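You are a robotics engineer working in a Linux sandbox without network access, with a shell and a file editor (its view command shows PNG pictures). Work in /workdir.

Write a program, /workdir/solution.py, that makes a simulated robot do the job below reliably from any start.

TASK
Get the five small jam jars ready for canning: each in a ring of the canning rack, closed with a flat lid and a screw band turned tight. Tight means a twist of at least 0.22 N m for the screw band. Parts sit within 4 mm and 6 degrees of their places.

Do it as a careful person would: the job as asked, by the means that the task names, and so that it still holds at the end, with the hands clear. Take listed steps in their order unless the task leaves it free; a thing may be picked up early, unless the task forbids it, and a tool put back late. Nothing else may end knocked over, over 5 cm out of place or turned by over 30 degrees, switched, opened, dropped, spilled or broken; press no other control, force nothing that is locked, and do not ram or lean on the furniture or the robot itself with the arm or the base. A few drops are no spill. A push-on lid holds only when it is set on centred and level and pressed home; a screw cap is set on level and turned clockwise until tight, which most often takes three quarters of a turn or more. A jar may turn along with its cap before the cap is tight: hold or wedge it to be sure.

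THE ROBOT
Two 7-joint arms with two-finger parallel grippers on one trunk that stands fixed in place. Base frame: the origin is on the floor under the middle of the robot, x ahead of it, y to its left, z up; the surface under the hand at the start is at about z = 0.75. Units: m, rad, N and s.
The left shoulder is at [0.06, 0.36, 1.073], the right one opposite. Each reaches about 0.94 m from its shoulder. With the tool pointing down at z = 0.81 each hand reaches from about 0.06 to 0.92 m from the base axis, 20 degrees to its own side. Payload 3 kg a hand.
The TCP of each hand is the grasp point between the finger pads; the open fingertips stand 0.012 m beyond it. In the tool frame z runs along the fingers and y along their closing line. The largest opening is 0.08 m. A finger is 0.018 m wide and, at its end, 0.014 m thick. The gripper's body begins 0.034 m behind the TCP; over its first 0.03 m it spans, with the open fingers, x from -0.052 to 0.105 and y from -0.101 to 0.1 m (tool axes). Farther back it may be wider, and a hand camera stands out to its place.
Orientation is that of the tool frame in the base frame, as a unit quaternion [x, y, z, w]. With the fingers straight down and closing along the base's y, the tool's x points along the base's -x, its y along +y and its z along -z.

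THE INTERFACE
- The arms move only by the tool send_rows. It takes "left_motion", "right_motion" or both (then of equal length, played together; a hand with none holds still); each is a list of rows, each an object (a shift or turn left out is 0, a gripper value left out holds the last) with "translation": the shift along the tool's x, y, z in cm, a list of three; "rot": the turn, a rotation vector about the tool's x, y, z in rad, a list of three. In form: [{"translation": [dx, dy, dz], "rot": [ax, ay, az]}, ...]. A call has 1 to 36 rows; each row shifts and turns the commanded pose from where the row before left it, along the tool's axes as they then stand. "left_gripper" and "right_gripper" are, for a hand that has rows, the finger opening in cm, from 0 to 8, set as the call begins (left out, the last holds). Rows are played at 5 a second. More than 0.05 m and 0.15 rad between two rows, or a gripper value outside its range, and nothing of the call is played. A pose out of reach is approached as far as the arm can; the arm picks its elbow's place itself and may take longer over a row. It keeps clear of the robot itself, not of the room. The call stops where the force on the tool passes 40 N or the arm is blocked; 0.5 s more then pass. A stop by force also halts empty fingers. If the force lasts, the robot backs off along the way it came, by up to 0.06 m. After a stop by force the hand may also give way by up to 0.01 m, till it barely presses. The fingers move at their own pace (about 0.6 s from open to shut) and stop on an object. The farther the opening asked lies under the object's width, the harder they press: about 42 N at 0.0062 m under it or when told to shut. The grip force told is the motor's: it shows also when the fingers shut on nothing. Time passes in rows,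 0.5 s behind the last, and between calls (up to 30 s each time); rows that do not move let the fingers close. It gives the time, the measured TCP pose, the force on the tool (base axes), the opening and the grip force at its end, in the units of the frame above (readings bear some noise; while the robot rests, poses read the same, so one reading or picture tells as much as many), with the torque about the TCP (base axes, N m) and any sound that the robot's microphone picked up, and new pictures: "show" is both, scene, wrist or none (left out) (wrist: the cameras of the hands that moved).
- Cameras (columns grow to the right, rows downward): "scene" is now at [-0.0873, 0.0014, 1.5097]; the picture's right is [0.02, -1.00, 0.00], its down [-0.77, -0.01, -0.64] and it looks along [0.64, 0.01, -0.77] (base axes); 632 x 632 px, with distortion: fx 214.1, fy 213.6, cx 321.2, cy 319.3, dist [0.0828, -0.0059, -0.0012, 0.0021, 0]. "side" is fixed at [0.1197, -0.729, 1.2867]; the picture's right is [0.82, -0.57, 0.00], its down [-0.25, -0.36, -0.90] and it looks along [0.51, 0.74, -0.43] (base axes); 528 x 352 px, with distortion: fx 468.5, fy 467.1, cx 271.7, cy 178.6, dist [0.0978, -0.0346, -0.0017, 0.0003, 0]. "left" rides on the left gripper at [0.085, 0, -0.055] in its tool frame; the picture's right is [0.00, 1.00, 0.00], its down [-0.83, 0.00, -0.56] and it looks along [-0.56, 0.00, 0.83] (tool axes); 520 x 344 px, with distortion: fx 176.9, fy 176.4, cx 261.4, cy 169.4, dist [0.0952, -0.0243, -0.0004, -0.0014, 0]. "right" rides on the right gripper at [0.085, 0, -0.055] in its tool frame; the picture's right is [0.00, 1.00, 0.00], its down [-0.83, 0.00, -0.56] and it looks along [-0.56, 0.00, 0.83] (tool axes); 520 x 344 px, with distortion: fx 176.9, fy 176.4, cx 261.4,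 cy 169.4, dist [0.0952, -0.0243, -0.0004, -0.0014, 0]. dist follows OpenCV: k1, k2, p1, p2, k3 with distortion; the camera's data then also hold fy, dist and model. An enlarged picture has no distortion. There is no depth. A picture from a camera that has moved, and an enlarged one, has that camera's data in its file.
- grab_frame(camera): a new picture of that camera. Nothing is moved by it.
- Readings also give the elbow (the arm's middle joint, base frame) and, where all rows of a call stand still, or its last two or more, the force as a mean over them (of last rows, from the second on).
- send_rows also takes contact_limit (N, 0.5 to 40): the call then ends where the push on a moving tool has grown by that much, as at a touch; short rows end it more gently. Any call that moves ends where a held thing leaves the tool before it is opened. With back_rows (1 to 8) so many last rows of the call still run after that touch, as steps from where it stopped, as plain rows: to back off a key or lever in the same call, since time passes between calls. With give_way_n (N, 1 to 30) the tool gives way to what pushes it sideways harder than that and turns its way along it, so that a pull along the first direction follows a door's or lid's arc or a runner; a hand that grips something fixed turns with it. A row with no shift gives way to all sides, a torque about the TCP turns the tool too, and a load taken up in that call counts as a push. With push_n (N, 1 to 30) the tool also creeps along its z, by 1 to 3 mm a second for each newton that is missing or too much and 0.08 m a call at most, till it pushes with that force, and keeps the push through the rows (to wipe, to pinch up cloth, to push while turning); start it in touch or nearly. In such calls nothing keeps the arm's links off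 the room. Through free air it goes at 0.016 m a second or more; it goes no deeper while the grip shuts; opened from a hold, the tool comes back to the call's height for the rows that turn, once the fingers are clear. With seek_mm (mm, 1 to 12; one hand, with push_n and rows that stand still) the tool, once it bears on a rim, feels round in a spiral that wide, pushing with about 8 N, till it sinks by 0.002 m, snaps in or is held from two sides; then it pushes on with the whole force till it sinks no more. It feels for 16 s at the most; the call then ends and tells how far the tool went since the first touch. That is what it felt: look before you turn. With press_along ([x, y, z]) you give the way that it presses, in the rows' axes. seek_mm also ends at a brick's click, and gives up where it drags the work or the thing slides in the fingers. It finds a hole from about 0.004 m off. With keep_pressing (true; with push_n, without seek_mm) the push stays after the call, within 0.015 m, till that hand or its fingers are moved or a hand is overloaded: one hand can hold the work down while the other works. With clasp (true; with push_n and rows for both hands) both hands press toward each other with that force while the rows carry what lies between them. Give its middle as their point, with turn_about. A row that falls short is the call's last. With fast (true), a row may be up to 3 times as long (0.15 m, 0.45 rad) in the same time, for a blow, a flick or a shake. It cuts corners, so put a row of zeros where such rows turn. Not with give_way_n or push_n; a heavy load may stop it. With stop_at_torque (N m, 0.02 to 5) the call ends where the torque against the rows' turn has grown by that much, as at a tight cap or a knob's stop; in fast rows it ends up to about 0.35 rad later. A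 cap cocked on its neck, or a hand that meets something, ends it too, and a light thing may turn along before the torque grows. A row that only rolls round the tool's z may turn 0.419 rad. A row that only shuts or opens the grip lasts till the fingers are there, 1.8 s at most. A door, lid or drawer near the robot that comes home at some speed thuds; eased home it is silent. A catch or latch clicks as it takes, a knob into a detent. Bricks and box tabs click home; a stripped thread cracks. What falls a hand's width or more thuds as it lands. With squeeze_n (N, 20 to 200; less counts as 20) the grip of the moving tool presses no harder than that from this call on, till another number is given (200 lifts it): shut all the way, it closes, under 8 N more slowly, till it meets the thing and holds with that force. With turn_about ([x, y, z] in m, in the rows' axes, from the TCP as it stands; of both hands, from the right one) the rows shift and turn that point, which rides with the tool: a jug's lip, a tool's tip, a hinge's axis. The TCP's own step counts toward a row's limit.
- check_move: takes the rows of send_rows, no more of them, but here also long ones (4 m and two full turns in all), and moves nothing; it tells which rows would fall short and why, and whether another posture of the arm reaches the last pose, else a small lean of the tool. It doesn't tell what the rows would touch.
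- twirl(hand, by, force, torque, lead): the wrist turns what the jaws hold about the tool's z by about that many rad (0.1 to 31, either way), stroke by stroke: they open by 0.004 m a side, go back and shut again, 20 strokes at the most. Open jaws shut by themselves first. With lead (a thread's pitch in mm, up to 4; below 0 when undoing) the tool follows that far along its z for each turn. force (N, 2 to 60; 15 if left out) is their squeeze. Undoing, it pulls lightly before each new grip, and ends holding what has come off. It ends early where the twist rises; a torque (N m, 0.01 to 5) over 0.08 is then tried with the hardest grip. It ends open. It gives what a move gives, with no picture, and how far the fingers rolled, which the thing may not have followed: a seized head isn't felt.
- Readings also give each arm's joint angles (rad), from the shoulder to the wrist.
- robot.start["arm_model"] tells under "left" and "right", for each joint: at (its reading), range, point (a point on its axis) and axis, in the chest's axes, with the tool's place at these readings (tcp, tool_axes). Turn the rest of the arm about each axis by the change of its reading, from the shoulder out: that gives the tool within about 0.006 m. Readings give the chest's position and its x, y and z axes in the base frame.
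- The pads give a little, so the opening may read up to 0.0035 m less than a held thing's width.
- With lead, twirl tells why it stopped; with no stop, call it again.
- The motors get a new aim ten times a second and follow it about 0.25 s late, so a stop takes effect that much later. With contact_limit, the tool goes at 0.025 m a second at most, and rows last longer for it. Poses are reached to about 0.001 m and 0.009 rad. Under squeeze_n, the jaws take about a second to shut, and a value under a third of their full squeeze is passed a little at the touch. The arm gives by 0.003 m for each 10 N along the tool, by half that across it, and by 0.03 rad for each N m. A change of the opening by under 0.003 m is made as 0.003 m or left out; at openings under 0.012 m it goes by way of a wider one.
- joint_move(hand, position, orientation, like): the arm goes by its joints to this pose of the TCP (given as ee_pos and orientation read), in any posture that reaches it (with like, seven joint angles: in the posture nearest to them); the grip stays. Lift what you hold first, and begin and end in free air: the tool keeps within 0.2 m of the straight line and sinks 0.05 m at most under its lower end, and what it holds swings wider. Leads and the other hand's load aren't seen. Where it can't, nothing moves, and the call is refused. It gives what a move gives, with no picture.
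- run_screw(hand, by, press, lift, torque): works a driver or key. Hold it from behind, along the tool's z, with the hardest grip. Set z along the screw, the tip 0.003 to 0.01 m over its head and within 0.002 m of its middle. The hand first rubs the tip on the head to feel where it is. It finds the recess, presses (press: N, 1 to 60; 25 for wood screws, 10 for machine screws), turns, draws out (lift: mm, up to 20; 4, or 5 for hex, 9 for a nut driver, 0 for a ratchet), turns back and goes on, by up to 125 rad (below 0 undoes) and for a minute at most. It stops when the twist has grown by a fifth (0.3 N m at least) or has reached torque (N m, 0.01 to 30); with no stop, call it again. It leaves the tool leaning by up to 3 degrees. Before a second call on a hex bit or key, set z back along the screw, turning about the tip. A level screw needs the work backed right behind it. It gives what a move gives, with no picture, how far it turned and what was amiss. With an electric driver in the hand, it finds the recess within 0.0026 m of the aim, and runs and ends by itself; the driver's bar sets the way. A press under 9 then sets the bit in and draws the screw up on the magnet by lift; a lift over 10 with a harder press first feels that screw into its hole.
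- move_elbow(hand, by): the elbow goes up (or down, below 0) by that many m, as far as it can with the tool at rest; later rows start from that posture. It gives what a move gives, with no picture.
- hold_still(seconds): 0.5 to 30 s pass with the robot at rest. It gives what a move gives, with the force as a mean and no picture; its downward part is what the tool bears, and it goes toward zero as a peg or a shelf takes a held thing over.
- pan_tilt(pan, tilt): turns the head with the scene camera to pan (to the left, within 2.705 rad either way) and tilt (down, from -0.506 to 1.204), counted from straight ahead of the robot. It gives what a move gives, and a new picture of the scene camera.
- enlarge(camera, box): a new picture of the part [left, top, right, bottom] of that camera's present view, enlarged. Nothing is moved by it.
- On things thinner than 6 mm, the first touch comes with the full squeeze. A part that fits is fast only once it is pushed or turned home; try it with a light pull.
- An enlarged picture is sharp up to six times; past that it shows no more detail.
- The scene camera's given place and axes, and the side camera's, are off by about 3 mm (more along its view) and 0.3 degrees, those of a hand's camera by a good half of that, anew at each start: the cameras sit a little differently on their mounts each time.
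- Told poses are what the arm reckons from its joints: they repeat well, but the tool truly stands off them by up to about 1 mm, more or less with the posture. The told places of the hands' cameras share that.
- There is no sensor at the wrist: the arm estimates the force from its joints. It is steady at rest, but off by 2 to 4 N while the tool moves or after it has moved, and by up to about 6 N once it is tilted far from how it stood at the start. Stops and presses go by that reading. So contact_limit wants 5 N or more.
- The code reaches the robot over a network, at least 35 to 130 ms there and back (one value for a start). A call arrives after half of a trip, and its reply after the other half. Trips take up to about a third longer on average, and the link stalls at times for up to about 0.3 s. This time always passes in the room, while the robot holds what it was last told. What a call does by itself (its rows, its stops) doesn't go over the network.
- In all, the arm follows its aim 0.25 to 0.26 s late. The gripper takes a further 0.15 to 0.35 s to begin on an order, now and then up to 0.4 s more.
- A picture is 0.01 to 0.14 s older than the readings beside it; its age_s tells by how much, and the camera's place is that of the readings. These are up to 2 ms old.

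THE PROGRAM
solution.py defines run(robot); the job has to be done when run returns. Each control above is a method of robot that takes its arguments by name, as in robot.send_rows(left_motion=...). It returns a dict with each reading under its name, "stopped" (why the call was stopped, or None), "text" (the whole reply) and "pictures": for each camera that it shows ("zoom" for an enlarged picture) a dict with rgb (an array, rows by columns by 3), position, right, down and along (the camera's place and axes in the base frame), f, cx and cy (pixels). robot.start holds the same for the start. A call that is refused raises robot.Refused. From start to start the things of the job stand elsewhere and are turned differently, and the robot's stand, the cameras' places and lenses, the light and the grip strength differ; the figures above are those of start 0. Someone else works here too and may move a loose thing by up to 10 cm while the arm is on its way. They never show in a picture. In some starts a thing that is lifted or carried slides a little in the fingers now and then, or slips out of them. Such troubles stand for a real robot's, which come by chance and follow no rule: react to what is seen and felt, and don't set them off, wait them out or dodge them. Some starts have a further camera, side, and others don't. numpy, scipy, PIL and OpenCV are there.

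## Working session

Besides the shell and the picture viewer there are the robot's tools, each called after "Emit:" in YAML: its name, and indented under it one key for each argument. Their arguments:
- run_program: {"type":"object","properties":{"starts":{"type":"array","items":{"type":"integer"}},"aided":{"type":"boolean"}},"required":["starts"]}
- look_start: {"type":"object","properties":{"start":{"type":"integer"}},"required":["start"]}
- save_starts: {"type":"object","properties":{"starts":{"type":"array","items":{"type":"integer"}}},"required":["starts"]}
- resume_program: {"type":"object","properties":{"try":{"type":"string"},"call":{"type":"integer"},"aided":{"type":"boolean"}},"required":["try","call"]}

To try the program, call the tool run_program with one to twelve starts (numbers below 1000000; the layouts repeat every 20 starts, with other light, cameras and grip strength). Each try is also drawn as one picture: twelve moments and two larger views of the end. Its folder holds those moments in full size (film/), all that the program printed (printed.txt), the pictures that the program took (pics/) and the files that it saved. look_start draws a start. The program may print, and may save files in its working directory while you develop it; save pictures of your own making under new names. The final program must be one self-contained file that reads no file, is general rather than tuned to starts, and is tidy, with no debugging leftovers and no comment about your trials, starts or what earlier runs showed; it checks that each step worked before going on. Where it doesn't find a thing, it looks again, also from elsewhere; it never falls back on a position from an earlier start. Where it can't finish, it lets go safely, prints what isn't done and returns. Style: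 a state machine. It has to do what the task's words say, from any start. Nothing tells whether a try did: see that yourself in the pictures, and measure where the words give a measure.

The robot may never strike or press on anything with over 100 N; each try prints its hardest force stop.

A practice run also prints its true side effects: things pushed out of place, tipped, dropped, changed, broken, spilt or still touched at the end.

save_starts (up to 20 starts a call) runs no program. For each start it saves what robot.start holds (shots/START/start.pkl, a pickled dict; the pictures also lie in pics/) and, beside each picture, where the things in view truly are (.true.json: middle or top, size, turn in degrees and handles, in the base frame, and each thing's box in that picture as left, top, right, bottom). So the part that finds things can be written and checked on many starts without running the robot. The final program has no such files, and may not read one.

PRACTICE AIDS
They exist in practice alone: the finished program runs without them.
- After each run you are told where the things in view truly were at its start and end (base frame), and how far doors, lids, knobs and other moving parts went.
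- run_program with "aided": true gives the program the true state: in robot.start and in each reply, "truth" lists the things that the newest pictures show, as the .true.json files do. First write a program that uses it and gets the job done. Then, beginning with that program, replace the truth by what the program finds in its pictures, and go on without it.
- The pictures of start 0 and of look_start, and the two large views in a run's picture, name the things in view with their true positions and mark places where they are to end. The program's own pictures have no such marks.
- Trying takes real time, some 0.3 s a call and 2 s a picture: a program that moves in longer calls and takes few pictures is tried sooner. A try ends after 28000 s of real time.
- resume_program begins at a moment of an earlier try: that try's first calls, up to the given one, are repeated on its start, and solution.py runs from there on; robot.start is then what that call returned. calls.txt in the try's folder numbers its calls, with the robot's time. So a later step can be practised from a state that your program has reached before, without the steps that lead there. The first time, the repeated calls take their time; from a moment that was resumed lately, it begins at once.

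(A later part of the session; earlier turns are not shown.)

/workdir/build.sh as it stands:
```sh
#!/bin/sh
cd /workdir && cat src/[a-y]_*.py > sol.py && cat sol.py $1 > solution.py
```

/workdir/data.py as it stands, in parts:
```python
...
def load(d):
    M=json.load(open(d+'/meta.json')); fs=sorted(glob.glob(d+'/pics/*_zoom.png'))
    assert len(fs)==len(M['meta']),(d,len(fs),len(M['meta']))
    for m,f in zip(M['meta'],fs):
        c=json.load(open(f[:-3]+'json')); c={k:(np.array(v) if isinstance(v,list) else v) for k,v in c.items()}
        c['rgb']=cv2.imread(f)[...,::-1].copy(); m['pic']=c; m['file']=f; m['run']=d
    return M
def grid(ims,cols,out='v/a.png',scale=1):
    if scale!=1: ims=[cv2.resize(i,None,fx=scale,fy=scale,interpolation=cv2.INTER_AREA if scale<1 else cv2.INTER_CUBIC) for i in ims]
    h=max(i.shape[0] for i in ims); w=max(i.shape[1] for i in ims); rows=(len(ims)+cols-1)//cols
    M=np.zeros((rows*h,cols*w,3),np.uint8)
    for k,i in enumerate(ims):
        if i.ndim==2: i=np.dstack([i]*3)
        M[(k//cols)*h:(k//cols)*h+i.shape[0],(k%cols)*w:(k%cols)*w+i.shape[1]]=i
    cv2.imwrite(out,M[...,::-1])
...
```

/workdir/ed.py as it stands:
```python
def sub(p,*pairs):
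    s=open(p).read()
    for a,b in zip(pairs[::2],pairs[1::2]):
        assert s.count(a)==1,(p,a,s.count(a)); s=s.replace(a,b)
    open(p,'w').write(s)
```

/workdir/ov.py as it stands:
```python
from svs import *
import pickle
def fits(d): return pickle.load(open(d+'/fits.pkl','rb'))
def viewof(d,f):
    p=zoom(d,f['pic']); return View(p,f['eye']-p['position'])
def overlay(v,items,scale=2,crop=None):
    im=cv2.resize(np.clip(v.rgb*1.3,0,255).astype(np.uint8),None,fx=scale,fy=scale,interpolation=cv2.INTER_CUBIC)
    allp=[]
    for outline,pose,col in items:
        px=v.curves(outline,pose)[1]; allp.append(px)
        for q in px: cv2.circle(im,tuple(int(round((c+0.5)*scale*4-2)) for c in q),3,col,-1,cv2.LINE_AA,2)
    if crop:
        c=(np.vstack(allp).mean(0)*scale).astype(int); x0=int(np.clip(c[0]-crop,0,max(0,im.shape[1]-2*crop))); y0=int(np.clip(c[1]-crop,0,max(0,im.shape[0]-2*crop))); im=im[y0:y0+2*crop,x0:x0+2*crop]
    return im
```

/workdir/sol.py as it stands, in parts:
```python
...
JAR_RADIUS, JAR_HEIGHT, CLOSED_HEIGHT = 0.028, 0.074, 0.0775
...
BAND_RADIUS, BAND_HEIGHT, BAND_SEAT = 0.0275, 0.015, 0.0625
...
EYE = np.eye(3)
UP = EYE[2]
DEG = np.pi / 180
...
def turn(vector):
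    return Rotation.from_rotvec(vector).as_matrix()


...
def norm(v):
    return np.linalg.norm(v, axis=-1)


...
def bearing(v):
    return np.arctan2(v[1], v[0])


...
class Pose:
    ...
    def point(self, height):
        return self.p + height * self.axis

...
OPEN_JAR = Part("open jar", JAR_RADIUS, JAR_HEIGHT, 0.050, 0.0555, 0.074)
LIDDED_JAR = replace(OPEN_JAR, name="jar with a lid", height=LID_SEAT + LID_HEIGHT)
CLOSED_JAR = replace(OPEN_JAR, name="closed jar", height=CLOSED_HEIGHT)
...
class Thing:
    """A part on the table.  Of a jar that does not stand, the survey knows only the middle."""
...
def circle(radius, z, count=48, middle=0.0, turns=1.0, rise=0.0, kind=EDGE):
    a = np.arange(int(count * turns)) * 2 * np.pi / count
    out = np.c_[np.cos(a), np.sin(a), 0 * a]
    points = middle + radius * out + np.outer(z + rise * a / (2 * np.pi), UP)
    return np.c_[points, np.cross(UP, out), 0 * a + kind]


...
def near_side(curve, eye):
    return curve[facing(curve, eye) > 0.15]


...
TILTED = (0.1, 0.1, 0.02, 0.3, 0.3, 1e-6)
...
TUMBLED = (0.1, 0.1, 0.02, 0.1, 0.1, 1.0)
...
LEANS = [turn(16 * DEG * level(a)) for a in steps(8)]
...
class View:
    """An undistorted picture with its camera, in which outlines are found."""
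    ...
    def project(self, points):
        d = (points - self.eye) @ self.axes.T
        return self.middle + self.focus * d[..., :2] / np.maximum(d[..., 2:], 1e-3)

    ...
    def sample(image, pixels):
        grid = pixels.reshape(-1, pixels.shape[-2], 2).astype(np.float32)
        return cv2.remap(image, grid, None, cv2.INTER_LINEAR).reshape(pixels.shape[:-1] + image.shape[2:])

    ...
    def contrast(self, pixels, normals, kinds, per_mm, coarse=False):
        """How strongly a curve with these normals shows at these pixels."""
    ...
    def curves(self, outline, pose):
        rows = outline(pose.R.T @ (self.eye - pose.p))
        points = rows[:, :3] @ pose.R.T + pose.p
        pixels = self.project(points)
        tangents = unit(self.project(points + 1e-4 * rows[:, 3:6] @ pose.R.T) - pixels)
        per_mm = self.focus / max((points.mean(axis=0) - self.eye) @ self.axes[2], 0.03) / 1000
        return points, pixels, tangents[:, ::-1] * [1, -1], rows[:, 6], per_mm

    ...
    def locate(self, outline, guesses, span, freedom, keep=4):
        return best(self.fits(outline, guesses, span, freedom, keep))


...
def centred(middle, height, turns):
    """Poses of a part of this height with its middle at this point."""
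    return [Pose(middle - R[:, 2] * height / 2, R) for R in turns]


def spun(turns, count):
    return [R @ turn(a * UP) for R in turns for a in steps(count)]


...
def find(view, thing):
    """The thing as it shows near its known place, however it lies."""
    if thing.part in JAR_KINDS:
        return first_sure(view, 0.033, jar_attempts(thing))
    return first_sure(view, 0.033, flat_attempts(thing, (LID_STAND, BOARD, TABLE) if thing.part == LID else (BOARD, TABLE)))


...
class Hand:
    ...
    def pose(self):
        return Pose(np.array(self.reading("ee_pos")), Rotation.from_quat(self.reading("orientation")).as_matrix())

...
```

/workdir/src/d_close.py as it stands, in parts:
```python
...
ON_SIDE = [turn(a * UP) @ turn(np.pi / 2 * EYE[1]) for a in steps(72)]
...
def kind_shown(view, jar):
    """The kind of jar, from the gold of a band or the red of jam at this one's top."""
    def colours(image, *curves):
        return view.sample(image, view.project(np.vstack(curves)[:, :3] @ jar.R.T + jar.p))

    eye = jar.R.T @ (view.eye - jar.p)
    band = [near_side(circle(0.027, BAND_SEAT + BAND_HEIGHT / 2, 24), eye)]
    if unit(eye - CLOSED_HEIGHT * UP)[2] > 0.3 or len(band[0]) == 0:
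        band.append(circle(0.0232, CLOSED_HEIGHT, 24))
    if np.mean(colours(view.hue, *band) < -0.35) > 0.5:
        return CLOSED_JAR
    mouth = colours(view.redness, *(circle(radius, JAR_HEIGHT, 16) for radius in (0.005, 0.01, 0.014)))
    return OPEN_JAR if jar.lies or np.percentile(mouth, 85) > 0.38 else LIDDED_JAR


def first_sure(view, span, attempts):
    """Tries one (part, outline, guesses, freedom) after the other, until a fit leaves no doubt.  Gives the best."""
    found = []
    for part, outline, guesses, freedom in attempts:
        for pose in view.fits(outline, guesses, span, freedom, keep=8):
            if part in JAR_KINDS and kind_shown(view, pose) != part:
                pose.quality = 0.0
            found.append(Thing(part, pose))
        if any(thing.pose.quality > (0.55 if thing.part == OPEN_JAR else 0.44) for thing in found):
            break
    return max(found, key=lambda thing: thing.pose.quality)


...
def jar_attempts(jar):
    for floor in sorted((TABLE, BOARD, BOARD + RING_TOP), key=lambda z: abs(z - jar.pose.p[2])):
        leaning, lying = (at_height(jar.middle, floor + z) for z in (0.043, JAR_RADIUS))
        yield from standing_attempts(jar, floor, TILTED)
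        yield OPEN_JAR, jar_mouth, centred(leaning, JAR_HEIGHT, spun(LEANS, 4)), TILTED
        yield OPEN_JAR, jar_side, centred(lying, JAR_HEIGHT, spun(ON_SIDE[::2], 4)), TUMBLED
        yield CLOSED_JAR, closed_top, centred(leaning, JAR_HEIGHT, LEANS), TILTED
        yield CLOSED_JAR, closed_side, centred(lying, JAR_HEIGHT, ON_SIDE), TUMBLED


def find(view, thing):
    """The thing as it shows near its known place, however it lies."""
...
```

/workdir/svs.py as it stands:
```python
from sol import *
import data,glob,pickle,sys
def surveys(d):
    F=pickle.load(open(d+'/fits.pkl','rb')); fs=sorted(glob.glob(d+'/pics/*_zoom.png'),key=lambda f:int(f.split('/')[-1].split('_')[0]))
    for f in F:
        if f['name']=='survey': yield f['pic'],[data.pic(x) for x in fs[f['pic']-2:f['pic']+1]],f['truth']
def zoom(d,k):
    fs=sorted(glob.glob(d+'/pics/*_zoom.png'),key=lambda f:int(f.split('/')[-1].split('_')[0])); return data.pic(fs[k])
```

```bash
cd /workdir && ./build.sh dev.py && cat > tl1.py <<'E'
from ov import *
import multiprocessing as mp, time
cv2.setNumThreads(1)
def one(o):
    p=zoom(o['d'],o['pic']); v=View(p,o['eye']-p['position'])
    th=Thing(OPEN_JAR,Pose(o['c']-0.035*UP+[0.005,-0.004,0],EYE),False)
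    t0=time.time(); s=find(v,th); t1=time.time()
    if not s.pose.lies: return o,s,None,None,0,0
    outline=jar_side if s.part==OPEN_JAR else closed_side
    r=[]
    for flip in (0,180):
        ways=[turn((flip+a)*DEG*UP)@s.pose.R for a in (-4,0,4)]
        r.append(v.locate(outline,centred(s.middle,JAR_HEIGHT,spun(ways,12 if s.part==OPEN_JAR else 1)),0.018,TUMBLED,keep=8))
    return o,s,r[0],r[1],t1-t0,time.time()-t1
if __name__=='__main__':
    O=[o for o in pickle.load(open('jarviews.pkl','rb')) if o['tilt']==90]
    R=mp.Pool().map(one,O,1); pickle.dump(R,open('tl1.pkl','wb'))
    for o,s,a,b,t1,t2 in R:
        e=lambda P:(1000*(P.point(.037)-o['c'])).round()
        print(o['d'][5:],o['pic'],o['kind'],o['yaw'],'|',s.part.name,'q%.2f'%s.pose.quality,round(bearing(s.pose.axis)/DEG),e(s.pose),*([] if a is None else ['| same q%.2f'%a.quality,e(a),'| flip q%.2f'%b.quality,e(b),'%.1f %.1f'%(t1,t2)]))
E
time python3 tl1.py
```

```text
Still running in the background as job /tmp/bash_jobs.1000/4f0d57c0203c (pid 9968).
```

```bash
cd /workdir; top -bn1 | head -15; cat /tmp/bash_jobs.1000/4f0d57c0203c/stdout /tmp/bash_jobs.1000/4f0d57c0203c/stderr; cat svs.py | head -30
```

```text
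top - 06:45:55 up 14:22,  0 users,  load average: 2.09, 1.96, 1.82
Tasks: 84 total, 3 running, 81 sleep, 0 d-sleep, 0 stopped, 0 zombie
%Cpu(s): 95.8 us,  2.1 sy,  0.0 ni,  0.0 id,  0.0 wa,  0.0 hi,  0.0 si,  2.1 st 
MiB Mem :   3984.7 total,   3147.4 free,    519.9 used,    570.9 buff/cache     
MiB Swap:      0.0 total,      0.0 free,      0.0 used.   3464.8 avail Mem 

  PID USER      PR  NI    VIRT    RES    SHR S  %CPU  %MEM     TIME+ COMMAND
 9977 agent     20   0  485640 105588  19756 R  93.5   2.6   8:05.00 python3.13
 9978 agent     20   0  491220 111080  19668 R  93.5   2.7   8:00.99 python3.13
  440 root      20   0   32360  16100   4976 S   4.7   0.4   7:41.59 python3.13
10000 agent     20   0    8484   5640   3380 R   4.7   0.1   0:00.03 top
    1 root      10 -10   67356  14396   9968 S   0.0   0.4  23:54.79 process_a+
    2 root      20   0       0      0      0 S   0.0   0.0   0:00.04 kthreadd
    3 root      20   0       0      0      0 S   0.0   0.0   0:00.00 pool_work+
    4 root       0 -20       0      0      0 I   0.0   0.0   0:00.00 kworker/R+
from sol import *
import data,glob,pickle,sys
def surveys(d):
    F=pickle.load(open(d+'/fits.pkl','rb')); fs=sorted(glob.glob(d+'/pics/*_zoom.png'),key=lambda f:int(f.split('/')[-1].split('_')[0]))
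    for f in F:
        if f['name']=='survey': yield f['pic'],[data.pic(x) for x in fs[f['pic']-2:f['pic']+1]],f['truth']
def zoom(d,k):
    fs=sorted(glob.glob(d+'/pics/*_zoom.png'),key=lambda f:int(f.split('/')[-1].split('_')[0])); return data.pic(fs[k])
```

```bash
cd /workdir && python3 - <<'E'
import pickle, numpy as np
R=pickle.load(open('tk1.pkl','rb'))
for k in 'OLC':
    r=[o for o in R if o['kind']==k]
    s=np.array([o['red']+o['mhue'] for o in r]); print(k,len(r),np.percentile(s,[0,1,5,50,95,99,100]).round(2))
    print('  band hue',np.percentile([o['hue'] for o in r],[0,1,5,50,95,99,100]).round(2))
for o in R:
    if o['kind']=='C' and o['hue']>-0.5: print(o['d'],o['pic'],np.round(o['q'],2),round(o['hue'],2),round(o['bwarm'],2),round(o['err'],4),round(o['gr'],2))
E
```

```text
O 287 [0.35 0.41 0.66 1.53 2.67 2.94 3.24]
  band hue [-0.14 -0.13 -0.07  0.01  0.08  0.12  0.13]
L 161 [0.03 0.04 0.07 0.14 0.21 0.25 0.27]
  band hue [-0.07 -0.06 -0.06 -0.02  0.05  0.06  0.06]
C 230 [-0.16 -0.15 -0.01  0.1   0.19  0.28  0.28]
  band hue [-1.03 -0.99 -0.96 -0.82 -0.61 -0.18 -0.14]
runs/017_start88 32 [0.25 0.24 0.47] -0.21 0.23 0.0047 5.47
runs/017_start88 71 [0.29 0.28 0.39] -0.14 0.15 0.0066 5.39
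runs/017_start88 80 [0.27 0.29 0.48] -0.16 0.18 0.0035 5.4
runs/017_start88 89 [0.26 0.22 0.5 ] -0.15 0.17 0.0033 5.46
runs/018_start104 19 [0.29 0.34 0.52] -0.46 0.79 0.0009 5.19
```

```bash
cd /workdir && cat /tmp/bash_jobs.1000/4f0d57c0203c/stdout /tmp/bash_jobs.1000/4f0d57c0203c/stderr
```

```text
013_start60 63 C -72.0 | open jar q0.42 18 [ 7.  3. -2.] | same q0.45 [ 7.  3. -2.] | flip q0.37 [-3. -1. -2.] 40.8 1.5
013_start60 64 C -72.0 | closed jar q0.47 -162 [-1. -1. -0.] | same q0.51 [-2. -1. -0.] | flip q0.42 [ 7.  2. -0.] 30.5 0.3
013_start60 65 C -72.0 | closed jar q0.44 -162 [ 0.  0. -0.] | same q0.46 [-0.  0. -0.] | flip q0.27 [-5. -1. -0.] 37.1 0.3
013_start60 66 C -72.0 | closed jar q0.49 -162 [ 1.  0. -0.] | same q0.49 [ 2.  0. -0.] | flip q0.49 [11.  3. -0.] 31.6 0.3
013_start61 3 O 87.0 | open jar q0.63 177 [ 1. -2. -3.] | same q0.66 [ 2. -2. -2.] | flip q0.42 [ 4. -2. -2.] 13.4 1.5
013_start61 4 O 87.0 | open jar q0.58 177 [ 3. -2. -2.] | same q0.60 [ 3. -2. -2.] | flip q0.30 [ 4. -2. -2.] 12.0 1.3
014_start62 64 O -178.0 | open jar q0.53 93 [-1.  0.  2.] | same q0.66 [-1.  2.  1.] | flip q0.34 [-1. -4.  2.] 52.3 1.5
014_start62 65 O -178.0 | open jar q0.50 92 [-0.  1.  0.] | same q0.53 [-0.  2.  1.] | flip q0.32 [-0.  2.  0.] 50.7 2.4
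014_start62 83 O -7.0 | open jar q0.57 84 [-1. -0.  2.] | same q0.60 [-1. -0.  2.] | flip q0.35 [-1. -6.  2.] 13.7 1.6
014_start62 84 O -7.0 | open jar q0.50 83 [ 0.  1. -1.] | same q0.53 [ 0. -0. -1.] | flip q0.25 [ 0.  1. -1.] 52.9 1.5
014_start62 85 O -7.0 | open jar q0.60 84 [0. 2. 0.] | same q0.60 [0. 2. 0.] | flip q0.39 [ 0. -1.  1.] 11.0 2.6
014_start62 86 O -7.0 | open jar q0.49 83 [ 0.  1. -1.] | same q0.52 [-0. -1. -1.] | flip q0.31 [0. 1. 0.] 45.3 1.4
014_start62 90 O -7.0 | open jar q0.60 83 [-1. -0.  2.] | same q0.60 [-1. -0.  2.] | flip q0.34 [-1. -5.  2.] 11.7 1.2
014_start62 91 O -7.0 | open jar q0.46 83 [ 0.  1. -0.] | same q0.50 [ 0.  0. -0.] | flip q0.30 [ 0. -1.  0.] 49.4 2.3
014_start62 92 O -7.0 | open jar q0.61 84 [0. 2. 0.] | same q0.61 [0. 1. 0.] | flip q0.41 [ 0. -2.  1.] 9.6 1.2
014_start62 93 O -7.0 | open jar q0.50 83 [ 0.  1. -1.] | same q0.53 [-0. -0. -1.] | flip q0.27 [0. 1. 0.] 59.2 1.1
014_start70 3 O -92.0 | open jar q0.68 178 [-1. -2. -3.] | same q0.69 [-1. -2. -3.] | flip q0.47 [ 7. -3. -8.] 13.5 1.5
014_start70 4 O -92.0 | open jar q0.55 178 [ 1. -2. -2.] | same q0.56 [ 2. -2. -2.] | flip q0.27 [ 3. -1. -3.] 58.6 2.4
014_start79 79 O -176.0 | open jar q0.69 94 [1. 2. 0.] | same q0.69 [1. 2. 0.] | flip q0.36 [ 2. -3. -0.] 14.2 1.8
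014_start79 80 O -176.0 | open jar q0.49 94 [ 1. -2. -0.] | same q0.49 [ 1. -1. -0.] | flip q0.32 [  2. -14.  -1.] 17.8 3.2
014_start79 86 O -176.0 | open jar q0.68 94 [1. 2. 0.] | same q0.68 [1. 2. 1.] | flip q0.37 [ 1. -4.  1.] 14.6 2.3
014_start79 87 O -176.0 | open jar q0.50 94 [ 1. -1. -1.] | same q0.52 [ 1. -1. -1.] | flip q0.35 [  2. -17.  -1.] 61.4 2.2
014_start79 93 O -176.0 | open jar q0.66 94 [1. 2. 0.] | same q0.67 [1. 2. 1.] | flip q0.38 [ 1. -4.  1.] 20.5 1.6
014_start79 94 O -176.0 | open jar q0.48 94 [ 1. -1. -0.] | same q0.48 [ 1. -2. -0.] | flip q0.32 [  2. -17.  -1.] 56.2 2.6
016_start81 3 O 87.0 | open jar q0.64 177 [ 3. -1. -2.] | same q0.66 [ 3. -1. -2.] | flip q0.41 [ 6. -1. -2.] 22.3 2.7
017_start81 3 O 87.0 | open jar q0.61 177 [ 2. -1. -1.] | same q0.65 [ 3. -1. -2.] | flip q0.41 [ 6. -2. -2.] 13.4 1.1
017_start82 64 C -42.0 | closed jar q0.40 -132 [ 0. -0.  1.] | same q0.40 [ 0. -0.  1.] | flip q0.36 [6. 7. 1.] 70.7 0.6
017_start88 44 C 134.0 | closed jar q0.45 -137 [-0.  0. -1.] | same q0.44 [-0.  0. -0.] | flip q0.32 [ 3.  3. -0.] 21.8 0.6
017_start88 49 C 134.0 | closed jar q0.42 -136 [-2.  0.  2.] | same q0.42 [-2.  0.  2.] | flip q0.25 [5. 7. 2.] 68.2 0.6
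018_start102 68 O -178.0 | open jar q0.63 92 [-1.  2. -1.] | same q0.67 [-1.  2.  0.] | flip q0.36 [-1. -4.  1.] 16.6 1.9
018_start102 73 O 46.0 | open jar q0.49 -43 [ 0. -3.  2.] | same q0.52 [-1. -1.  1.] | flip q0.31 [-4.  2. -0.] 57.3 1.7
018_start102 90 O -7.0 | open jar q0.62 83 [-2. -0.  1.] | same q0.62 [-2. -0.  1.] | flip q0.36 [-2. -5.  0.] 15.7 2.7
018_start102 95 O -7.0 | open jar q0.53 83 [-0. -0. -0.] | same q0.64 [-1.  2.  1.] | flip q0.49 [-0. -4. -1.] 68.9 2.1
018_start102 100 O -7.0 | open jar q0.54 83 [-1. -1.  1.] | same q0.54 [-1. -1.  1.] | flip q0.26 [-1. -4. -3.] 73.7 3.4
018_start102 118 O -7.0 | open jar q0.62 83 [-1. -0.  1.] | same q0.66 [-1. -1.  1.] | flip q0.34 [-2. -5.  0.] 15.1 2.8
018_start102 123 O -7.0 | open jar q0.56 83 [-1. -0. -0.] | same q0.63 [-1.  1.  1.] | flip q0.41 [-1. -5. -2.] 23.2 2.5
018_start106 3 O 94.0 | open jar q0.44 -175 [-1.  1.  1.] | same q0.49 [0. 1. 0.] | flip q0.31 [3. 2. 0.] 76.1 3.7
018_start113 3 O -91.0 | open jar q0.62 179 [ 1.  0. -2.] | same q0.62 [ 1.  0. -2.] | flip q0.38 [ 7.  0. -1.] 16.3 1.6
019_start120 73 O 177.0 | open jar q0.64 87 [0. 1. 0.] | same q0.66 [1. 1. 0.] | flip q0.39 [ 0. -4.  0.] 15.3 2.6
019_start122 58 O -178.0 | open jar q0.60 92 [-1.  1.  1.] | same q0.60 [-1.  1.  1.] | flip q0.36 [-1. -7.  2.] 14.8 2.1
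019_start122 62 O 45.0 | open jar q0.55 -45 [ 0. -1.  1.] | same q0.57 [ 0. -1.  1.] | flip q0.38 [-2.  3. -1.] 78.7 3.2
019_start122 82 O -7.0 | open jar q0.61 83 [-0. -2.  1.] | same q0.61 [-0. -2.  1.] | flip q0.39 [-1. -8.  1.] 17.3 1.7
019_start126 3 O 94.0 | open jar q0.40 4 [ 5.  1. -2.] | same q0.44 [ 3.  1. -2.] | flip q0.47 [-4.  1. -3.] 91.2 3.5
019_start129 3 O 92.0 | open jar q0.65 -178 [ 1. -0.  2.] | same q0.65 [ 1. -0.  2.] | flip q0.38 [ 4. -0.  3.] 18.0 3.5
019_start133 3 O -91.0 | open jar q0.57 179 [ 2. -2. -4.] | same q0.57 [ 2. -2. -4.] | flip q0.44 [ 6. -2. -5.] 17.4 3.8
019_start133 7 O -91.0 | open jar q0.55 180 [ 3. -1. -4.] | same q0.55 [ 3. -1. -4.] | flip q0.42 [ 9. -1. -5.] 19.6 2.0
019_start135 80 O 4.0 | open jar q0.61 94 [-1.  1. -1.] | same q0.64 [-1.  1. -0.] | flip q0.35 [-1. -5. -0.] 15.7 2.2
019_start136 63 C 118.0 | closed jar q0.42 27 [-4. -0.  4.] | same q0.49 [-1. -0. -0.] | flip q0.27 [1. 2. 4.] 51.1 0.3
019_start139 71 O -176.0 | open jar q0.68 93 [1. 2. 0.] | same q0.69 [1. 2. 0.] | flip q0.38 [ 2. -3.  0.] 12.7 2.5

real	15m13.195s
user	24m16.551s
sys	0m10.671s
```

```bash
cd /workdir && cat > tl2.py <<'E'
from ov import *
R=pickle.load(open('tl1.pkl','rb'))
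ims=[]
for o,s,a,b,_,_ in R:
    if (o['d'][5:],o['pic']) in [('019_start126',3),('018_start106',3),('018_start102',95),('019_start133',3),('014_start70',3),('013_start60',66)]:
        p=zoom(o['d'],o['pic']); v=View(p,o['eye']-p['position'])
        ol=jar_side if s.part==OPEN_JAR else closed_side
        ims+= [overlay(v,[(ol,a,(0,255,0))],1.5,crop=230),overlay(v,[(ol,b,(0,0,255))],1.5,crop=230)]
data.grid(ims,4)
E
python3 tl2.py
```

```text
(no output)
```

View /workdir/v/a.png

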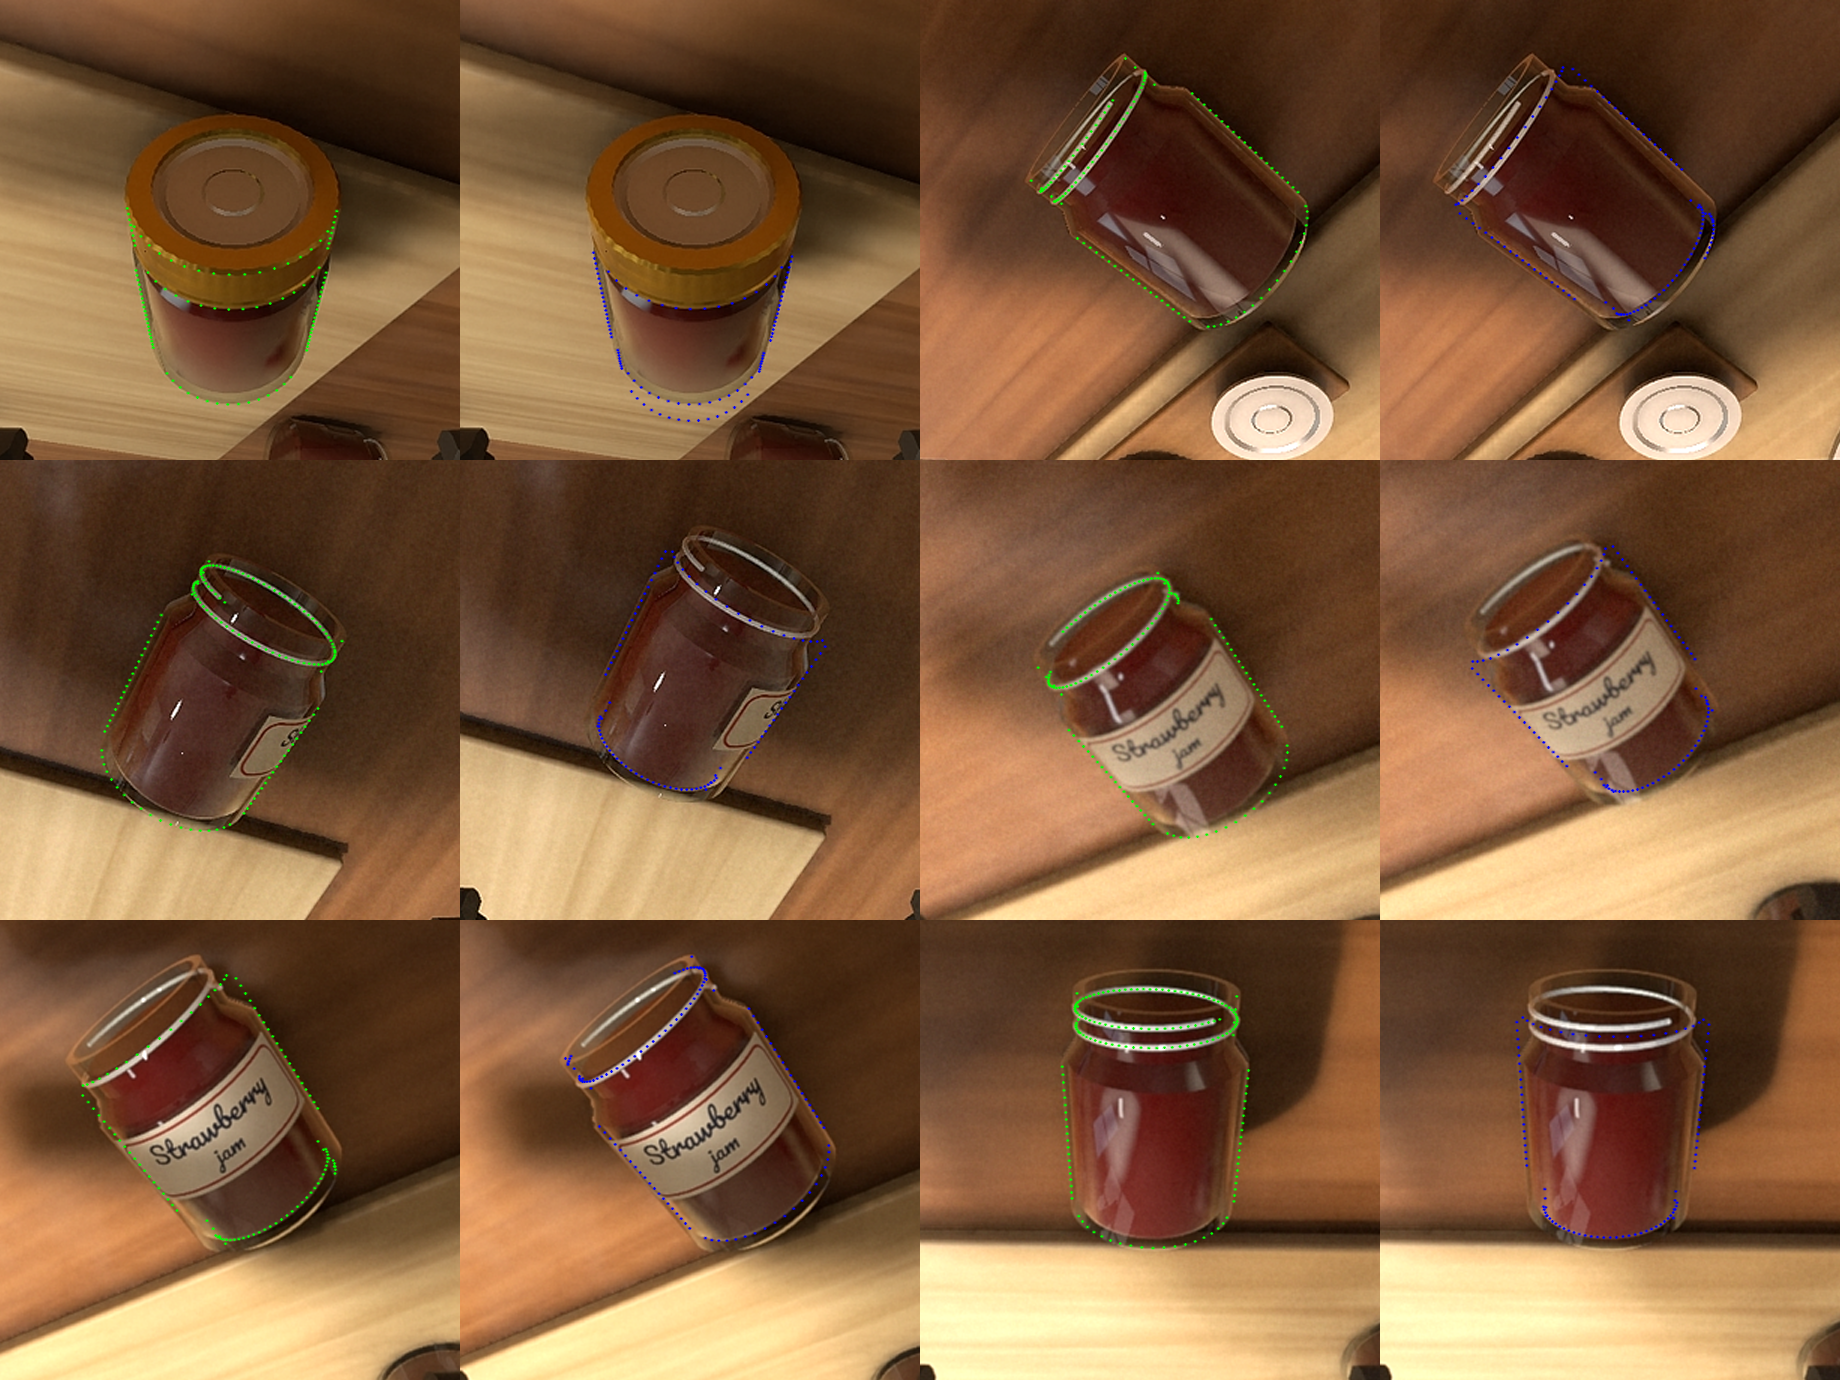

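```bash
cd /workdir && cat > tl3.py <<'E'
from ov import *
R=pickle.load(open('tl1.pkl','rb'))
def bright(v,P):
    _,px,n,k,pm=v.curves(jar_neck,P); c=v.contrast(px,n,k,pm,True); return np.percentile(c,[25,50,75]).round(3)
def gold(v,jar):
    eye=jar.R.T@(v.eye-jar.p); band=near_side(circle(0.027,BAND_SEAT+BAND_HEIGHT/2,24),eye)
    return np.median(v.sample(v.hue,v.project(band[:,:3]@jar.R.T+jar.p))).round(2) if len(band) else None
for o,s,a,b,_,_ in R:
    p=zoom(o['d'],o['pic']); v=View(p,o['eye']-p['position'])
    print(o['d'][5:],o['pic'],o['kind'],s.part.name,'%.2f'%a.quality,bright(v,a),gold(v,a),'| %.2f'%b.quality,bright(v,b),gold(v,b))
E
python3 tl3.py
```

```text
013_start60 63 C open jar 0.45 [0.006 0.039 0.076] -0.18 | 0.37 [0. 0. 0.] -0.86
013_start60 64 C closed jar 0.51 [0.026 0.056 0.082] -0.44 | 0.42 [0.    0.    0.023] 0.14
013_start60 65 C closed jar 0.46 [0. 0. 0.] -0.76 | 0.27 [0. 0. 0.] 0.31
013_start60 66 C closed jar 0.49 [0. 0. 0.] -0.72 | 0.49 [0.    0.006 0.014] -0.16
013_start61 3 O open jar 0.66 [0.511 0.732 0.908] 0.1 | 0.42 [0.021 0.051 0.063] -0.12
013_start61 4 O open jar 0.60 [0.39  0.503 0.657] 0.37 | 0.30 [0.    0.    0.003] -0.15
014_start62 64 O open jar 0.66 [0.291 0.454 0.542] -0.13 | 0.34 [0.    0.013 0.054] -0.06
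014_start62 65 O open jar 0.53 [0.199 0.265 0.358] 0.09 | 0.32 [0.    0.001 0.008] -0.16
014_start62 83 O open jar 0.60 [0.309 0.434 0.553] -0.1 | 0.35 [0.    0.001 0.012] -0.04
014_start62 84 O open jar 0.53 [0.218 0.242 0.282] 0.37 | 0.25 [0.    0.007 0.017] -0.11
014_start62 85 O open jar 0.60 [0.327 0.394 0.518] 0.01 | 0.39 [0.041 0.066 0.105] -0.14
014_start62 86 O open jar 0.52 [0.216 0.266 0.294] 0.34 | 0.31 [0.    0.019 0.068] -0.12
014_start62 90 O open jar 0.60 [0.328 0.447 0.548] -0.09 | 0.34 [0.    0.    0.005] -0.04
014_start62 91 O open jar 0.50 [0.22  0.249 0.273] 0.35 | 0.30 [0.001 0.015 0.037] -0.13
014_start62 92 O open jar 0.61 [0.328 0.403 0.526] 0.05 | 0.41 [0.013 0.071 0.111] -0.12
014_start62 93 O open jar 0.53 [0.222 0.27  0.303] 0.35 | 0.27 [0.    0.022 0.055] -0.12
014_start70 3 O open jar 0.69 [0.335 0.469 0.667] 0.02 | 0.47 [0.004 0.059 0.147] -0.11
014_start70 4 O open jar 0.56 [0.218 0.252 0.404] 0.54 | 0.27 [0.   0.   0.01] -0.16
014_start79 79 O open jar 0.69 [0.506 0.607 0.666] -0.15 | 0.36 [0.   0.   0.03] -0.12
014_start79 80 O open jar 0.49 [0.097 0.136 0.187] 0.33 | 0.32 [0.    0.    0.024] -0.17
014_start79 86 O open jar 0.68 [0.484 0.598 0.672] -0.15 | 0.37 [0.    0.011 0.061] -0.12
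014_start79 87 O open jar 0.52 [0.087 0.143 0.184] 0.34 | 0.35 [0. 0. 0.] -0.17
014_start79 93 O open jar 0.67 [0.488 0.603 0.677] -0.15 | 0.38 [0.    0.    0.046] -0.13
014_start79 94 O open jar 0.48 [0.091 0.12  0.161] 0.34 | 0.32 [0. 0. 0.] -0.17
016_start81 3 O open jar 0.66 [0.556 0.774 1.005] -0.01 | 0.41 [0.036 0.06  0.089] -0.19
017_start81 3 O open jar 0.65 [0.549 0.819 0.977] -0.01 | 0.41 [0.038 0.061 0.086] -0.19
017_start82 64 C closed jar 0.40 [0. 0. 0.] -0.69 | 0.36 [0.    0.002 0.011] -0.07
017_start88 44 C closed jar 0.44 [0. 0. 0.] -0.64 | 0.32 [0.    0.004 0.046] -0.01
017_start88 49 C closed jar 0.42 [0.    0.    0.009] -0.7 | 0.25 [0.    0.005 0.01 ] 0.06
018_start102 68 O open jar 0.67 [0.42  0.569 0.683] -0.11 | 0.36 [0.    0.018 0.048] -0.04
018_start102 73 O open jar 0.52 [0.209 0.381 0.426] 0.03 | 0.31 [0.    0.02  0.038] 0.03
018_start102 90 O open jar 0.62 [0.399 0.64  0.702] -0.07 | 0.36 [0.    0.008 0.028] -0.05
018_start102 95 O open jar 0.64 [0.362 0.506 0.607] 0.01 | 0.49 [0.028 0.089 0.107] -0.14
018_start102 100 O open jar 0.54 [0.361 0.545 0.711] -0.09 | 0.26 [0.    0.002 0.029] -0.01
018_start102 118 O open jar 0.66 [0.409 0.629 0.716] -0.09 | 0.34 [0.   0.   0.03] -0.05
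018_start102 123 O open jar 0.63 [0.373 0.511 0.61 ] 0.02 | 0.41 [0.006 0.054 0.092] -0.14
018_start106 3 O open jar 0.49 [0.333 0.463 0.557] 0.06 | 0.31 [0.004 0.014 0.068] -0.13
018_start113 3 O open jar 0.62 [0.473 0.626 0.726] 0.14 | 0.38 [0.    0.017 0.052] -0.12
019_start120 73 O open jar 0.66 [0.472 0.64  0.676] -0.06 | 0.39 [0.    0.    0.023] -0.0
019_start122 58 O open jar 0.60 [0.411 0.527 0.592] -0.23 | 0.36 [0.    0.002 0.024] -0.22
019_start122 62 O open jar 0.57 [0.342 0.606 0.69 ] -0.1 | 0.38 [0.    0.012 0.083] -0.06
019_start122 82 O open jar 0.61 [0.388 0.508 0.618] -0.22 | 0.39 [0.041 0.063 0.081] -0.15
019_start126 3 O open jar 0.44 [0.046 0.097 0.14 ] -0.16 | 0.47 [0.363 0.555 0.683] -0.05
019_start129 3 O open jar 0.65 [0.477 0.843 1.028] 0.01 | 0.38 [0.    0.008 0.056] -0.14
019_start133 3 O open jar 0.57 [0.514 0.642 0.818] 0.11 | 0.44 [0.052 0.076 0.139] -0.09
019_start133 7 O open jar 0.55 [0.512 0.634 0.809] 0.11 | 0.42 [0.018 0.068 0.114] -0.13
019_start135 80 O open jar 0.64 [0.63  0.766 0.881] -0.06 | 0.35 [0.    0.    0.015] -0.02
019_start136 63 C closed jar 0.49 [0.    0.    0.058] -0.86 | 0.27 [0. 0. 0.] 0.47
019_start139 71 O open jar 0.69 [0.41  0.549 0.657] -0.14 | 0.38 [0.    0.    0.041] -0.06
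```

```bash
cd /workdir && cat > tl4.py <<'E'
from ov import *
import glob, multiprocessing as mp
cv2.setNumThreads(1)
def one(d):
    try: F=fits(d)
    except Exception: return []
    out=[]; B={}
    for f in F:
        if f['name']=='jar_mouth' and 'res' in f and f.get('truth') and f['res'][2]>B.get(f['pic'],(0.3,))[0]: B[f['pic']]=(f['res'][2],f)
    for q,f in B.values():
        P=Pose(*f['res']); J=[t for t in f['truth'] if 'jar' in t['name']]
        if not J: continue
        j=min(J,key=lambda t:norm(P.point(.037)-t['centre'])); c=np.array(j['centre'])
        near=lambda k:[t for t in f['truth'] if k in t['name'] and norm(np.array(t['centre'])-c)<0.043]
        kind='C' if near('band') else 'L' if near('lid') else 'O'
        v=viewof(d,f); _,px,n,k,pm=v.curves(jar_mouth,P); cc=v.contrast(px,n,k,pm,True)
        out.append((d[5:],f['pic'],kind,j['tilt'],round(q,2),round(1000*norm(P.point(.037)-c)),np.percentile(cc,[50,70]).round(3)))
    return out
if __name__=='__main__':
    R=sum(mp.Pool().map(one,sorted(glob.glob('runs/01[89]_start*')),1),[]); pickle.dump(R,open('tl4.pkl','wb'))
    G=[r for r in R if r[2]=='O' and r[3]<40 and r[5]<10]
    print(len(G),np.percentile([r[6] for r in G],[0,1,5,50],axis=0).T)
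    for r in sorted(G,key=lambda r:r[6][0])[:8]: print(*r)
    print()
    for r in R:
        if not any(r is g for g in G): print(*r)
E
time python3 tl4.py | head -70
```

```text
186 [[0.216   0.22985 0.30525 0.402  ]
 [0.305   0.37085 0.398   0.498  ]]
019_start128 82 O 0 0.74 2 [0.216 0.398]
018_start104 4 O 15 0.56 1 [0.229 0.398]
018_start106 47 O 0 0.65 3 [0.23  0.305]
019_start129 29 O 0 0.72 1 [0.271 0.46 ]
019_start122 102 O 0 0.56 4 [0.279 0.37 ]
018_start104 6 O 0 0.65 1 [0.281 0.376]
019_start136 4 O 0 0.73 3 [0.291 0.371]
018_start113 40 O 0 0.71 1 [0.295 0.459]

018_start102 36 C 0 0.39 34 [0.068 0.096]
018_start102 45 C 0 0.35 33 [0.033 0.091]
018_start116 137 C 0 0.32 15 [0.027 0.05 ]
018_start116 350 C 0 0.45 19 [0.06  0.107]
018_start116 448 C 0 0.43 19 [0.055 0.113]
018_start116 525 C 0 0.48 19 [0.084 0.128]
018_start116 571 C 0 0.44 18 [0.054 0.14 ]
018_start116 648 C 0 0.49 19 [0.065 0.125]
018_start116 670 C 0 0.39 20 [0.041 0.095]
018_start116 692 C 0 0.44 19 [0.075 0.131]
019_start126 4 O 180 0.32 4 [0.036 0.052]
019_start126 8 O 180 0.36 18 [0.063 0.134]
019_start126 9 O 180 0.34 20 [0.034 0.117]
019_start126 28 C 0 0.38 39 [0.056 0.12 ]
019_start126 33 O 180 0.34 10 [0.043 0.086]
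019_start126 34 O 180 0.4 20 [0.05  0.116]
019_start126 35 O 180 0.4 3 [0.055 0.109]
019_start128 38 C 0 0.32 59 [0.03  0.058]
019_start128 94 C 0 0.31 39 [0.025 0.078]
019_start135 34 C 0 0.35 23 [0.04  0.152]
real	0m5.430s
user	0m8.769s
sys	0m0.544s
```

```bash
cd /workdir && cp -r src src_v4 && python3 - <<'E'
from ed import sub
sub('src/d_close.py',
'''    """The kind of jar, from the gold of a band or the red of jam at this one's top."""''',
'''    """The kind of jar, from the gold of a band, the red of jam and the white of a thread at this one's top."""''',
'''    mouth = colours(view.redness, *(circle(radius, JAR_HEIGHT, 16) for radius in (0.005, 0.01, 0.014)))
    return OPEN_JAR if jar.lies or np.percentile(mouth, 85) > 0.38 else LIDDED_JAR
''',
'''    mouth = [circle(radius, JAR_HEIGHT, 16) for radius in (0.005, 0.01, 0.014)]
    if not jar.lies and np.percentile(colours(view.redness, *mouth), 85) + np.median(colours(view.hue, *mouth)) < 0.31:
        return LIDDED_JAR
    thread = view.contrast(*view.curves(jar_mouth, jar)[1:], coarse=True)
    return OPEN_JAR if np.median(thread) > 0.11 else None
''',
'''                pose.quality = 0.0
            found.append(Thing(part, pose))
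        if any(thing.pose.quality > (0.55 if thing.part == OPEN_JAR else 0.44) for thing in found):
            break
''',
'''                pose.quality *= 0.6
            found.append(Thing(part, pose))
        if any(thing.pose.quality > (0.55 if outline is jar_mouth else 0.44) for thing in found[-8:]):
            break
''',
'''        yield OPEN_JAR, jar_side, centred(lying, JAR_HEIGHT, spun(ON_SIDE[::2], 4)), TUMBLED
        yield CLOSED_JAR, closed_top, centred(leaning, JAR_HEIGHT, LEANS), TILTED
        yield CLOSED_JAR, closed_side, centred(lying, JAR_HEIGHT, ON_SIDE), TUMBLED
''',
'''        yield CLOSED_JAR, closed_top, centred(leaning, JAR_HEIGHT, LEANS), TILTED
        for ways in (ON_SIDE[:36], ON_SIDE[36:]):
            yield OPEN_JAR, jar_side, centred(lying, JAR_HEIGHT, spun(ways[::2], 4)), TUMBLED
            yield CLOSED_JAR, closed_side, centred(lying, JAR_HEIGHT, ways), TUMBLED
''')
E
grep -n "first_sure" -A12 src/d_close.py | head -16; cat dev.py | head -80
```

```text
38:def first_sure(view, span, attempts):
39-    """Tries one (part, outline, guesses, freedom) after the other, until a fit leaves no doubt.  Gives the best."""
40-    found = []
41-    for part, outline, guesses, freedom in attempts:
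42-        for pose in view.fits(outline, guesses, span, freedom, keep=8):
43-            if part in JAR_KINDS and kind_shown(view, pose) != part:
44-                pose.quality *= 0.6
45-            found.append(Thing(part, pose))
46-        if any(thing.pose.quality > (0.55 if outline is jar_mouth else 0.44) for thing in found[-8:]):
47-            break
48-    return max(found, key=lambda thing: thing.pose.quality)
49-
50-
--
79:        return first_sure(view, 0.033, jar_attempts(thing))
80:    return first_sure(view, 0.033, flat_attempts(thing, (LID_STAND, BOARD, TABLE) if thing.part == LID else (BOARD, TABLE)))


# ---- development only
import pickle as _pk, time as _time, traceback as _tb
np.set_printoptions(precision=1, suppress=True, linewidth=220)
_D = dict(truth=None, n=0, pic=-1, fits=[], t=0, count={}, state='')
def _mm(v): return np.array2string(np.array(v) * 1000, precision=1, separator=',').replace(' ', '')
class _Spy:
    def __init__(s, robot): s._r = robot; s.start = robot.start; s.Refused = robot.Refused
    def __getattr__(s, name):
        def call(**kw):
            _D['n'] += 1
            r = getattr(s._r, name)(**kw)
            if r.get('truth'): _D['truth'] = r['truth']
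            if 'time_s' in r: _D['t'] = r['time_s']
            if name == 'enlarge': _D['pic'] += 1
            snd = [l[:90] for l in r['text'].split('\n') if 'sound' in l.lower() or 'heard' in l.lower() or 'out of reach' in l]
            snd += [f'{k}={r[k]}' for k in r if k not in s.start and k not in ('truth', 'stopped', 'text', 'pictures') and 'allow a turn' not in k and 'mean force' not in k]
            if name == 'hold_still': print(f"    #{_D['n']} still Tl{r['left_torque'][2]} Tr{r['right_torque'][2]} Fr{r['right_contact_force']} w{r['right_gripper_width']*1000:.1f} g{r['right_gripper_force']}", *snd)
            if name == 'joint_move': print(f"    #{_D['n']} t{r['time_s']:.0f} joint_move {kw['hand']} p{_mm(r[kw['hand']+'_ee_pos'])} q{r[kw['hand']+'_joint angles'][2]:.1f}", r['stopped'] or '', *snd)
            if name == 'send_rows':
                for h in ('left', 'right'):
                    if h + '_motion' in kw:
                        o = ' '.join(f"{k.split('_')[-1] if 'gripper' in k else k}={v:.1f}" for k, v in kw.items() if not k.endswith('motion') and k != 'turn_about')
                        st = (r['stopped'] or '').replace('the force on the tool changed by as much as was asked', 'TOUCH').replace("; the commanded pose now lies on the row's line", '')
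                        print(f"    #{_D['n']} t{r['time_s']:.0f} {h[0]} n{len(kw[h+'_motion'])} {o} p{_mm(r[h+'_ee_pos'])} F{r[h+'_contact_force']} w{r[h+'_gripper_width']*1000:.1f} q{r[h+'_joint angles'][2]:.1f},{r[h+'_joint angles'][6]:.1f}", st, *snd)
            return r
        return call
def _wrap_state(name):
    f = getattr(Job, name)
    def g(self):
        print(f"== {name} #{_D['n']} t{_D['t']:.0f}"); _D['state'] = name; _D['count'][name] = _D['count'].get(name, 0) + 1
        try: return f(self)
        except Exception as e:
            if not isinstance(e, Trouble): print(_tb.format_exc())
            raise
    setattr(Job, name, g)
for _n in ('survey', 'inspect', 'fetch_jar', 'take_lid', 'put_lid', 'check_lid', 'take_band', 'hand_over', 'put_band', 'screw', 'tighten', 'rack', 'finish', 'search', 'recover', 'turn_over'):
    if hasattr(Job, _n): _wrap_state(_n)
_fits = View.fits
_keys = dict(jar_mouth=('jar', .037), jar_side=('jar', .037), jar_neck=('jar', .037), closed_side=('jar', .037), lidded_top=('jar', .037), closed_top=('band', .070), lid_top=('lid', .002), band_top=('band', .0075), rack_plate=('rack', .012), band_bottom=('band', .0075), lid_bottom=('lid', .002))
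def _fits2(self, outline, guesses, span, freedom, keep):
    rs = _fits(self, outline, guesses, span, freedom, keep); r = best(rs); nm = outline.__name__
    if self.rgb.shape[1] < 1000 and nm in _keys and _D['state'] != 'search':
        key, h = _keys[nm]; e = ''
        tt = [t for t in _D['truth'] or [] if key in t['name']]
        if tt:
            t = min(tt, key=lambda t: norm(r.point(h) - t['centre'])); e = f"err {_mm(r.point(h) - t['centre'])} tt{t['tilt']}"
        print(f"  fit pic{_D['pic']} {nm} q{r.quality:.2f} p{_mm(r.p)} tilt{r.tilt / DEG:.1f} {e}")
        _D['fits'].append(dict(pic=_D['pic'], eye=self.eye, name=nm, guess=(guesses[0].p, guesses[0].R), res=(r.p, r.R, r.quality), truth=_D['truth']))
    return rs
View.fits = _fits2
def _things(self): return [f"{n}:" + ' '.join(f"({x.pose.p[0]*100:.0f},{x.pose.p[1]*100:.0f} q{x.pose.quality*100:.0f})" for x in self.all(p)) for n, p in (('C', CLOSED_JAR), ('L', LIDDED_JAR), ('O', OPEN_JAR), ('B', BAND), ('l', LID)) if self.all(p)]
_add = Survey.add
def _add2(self, view):
    _add(self, view); print(f"  add pic{_D['pic']}", *_things(self)); _D['fits'].append(dict(pic=_D['pic'], name='add', eye=view.eye, truth=_D['truth']))
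Survey.add = _add2
_sv = Survey.__init__
def _survey(self, *a, **k):
    _sv(self, *a, **k)
    print(f"  survey pic{_D['pic']} rack{_mm(self.rack.p[:2])} q{self.rack.quality:.2f} racked{len(self.racked)}", *_things(self))
    _D['fits'].append(dict(pic=_D['pic'], name='survey', truth=_D['truth']))
Survey.__init__ = _survey
_plan = Job.plan
def _plan2(self, hands, part, *a, **k):
    p = _plan(self, hands, part, *a, **k); print(f"  plan {part.name} {p.hand.side} tilt{p.tilt/DEG:.0f} roll{p.hand.roll(p.pose)/DEG:.0f} cost{p.cost:.2f} stretch{p.hand.stretch(p.pose):.3f}"); return p
Job.plan = _plan2
_ih = Job.measure_load
def _ih2(self, hand, *a, **k):
    b = hand.load.in_hand; _ih(self, hand, *a, **k); c = hand.load.in_hand
    print(f"  inhand {hand.load.grip.name} p{_mm(c.p)} was{_mm(b.p)} tilt{(c.axis - b.axis) / DEG}")
Job.measure_load = _ih2
_cal = Job.calibrate
def _cal2(self, hand):
    new = hand.camera_error is None; _cal(self, hand)
    if new: print('  calib', hand.side, _mm(hand.camera_error))
Job.calibrate = _cal2
MAX_TROUBLES = 8; MAX_TIME = 1750
def run(robot):
    t0 = _time.time()
```

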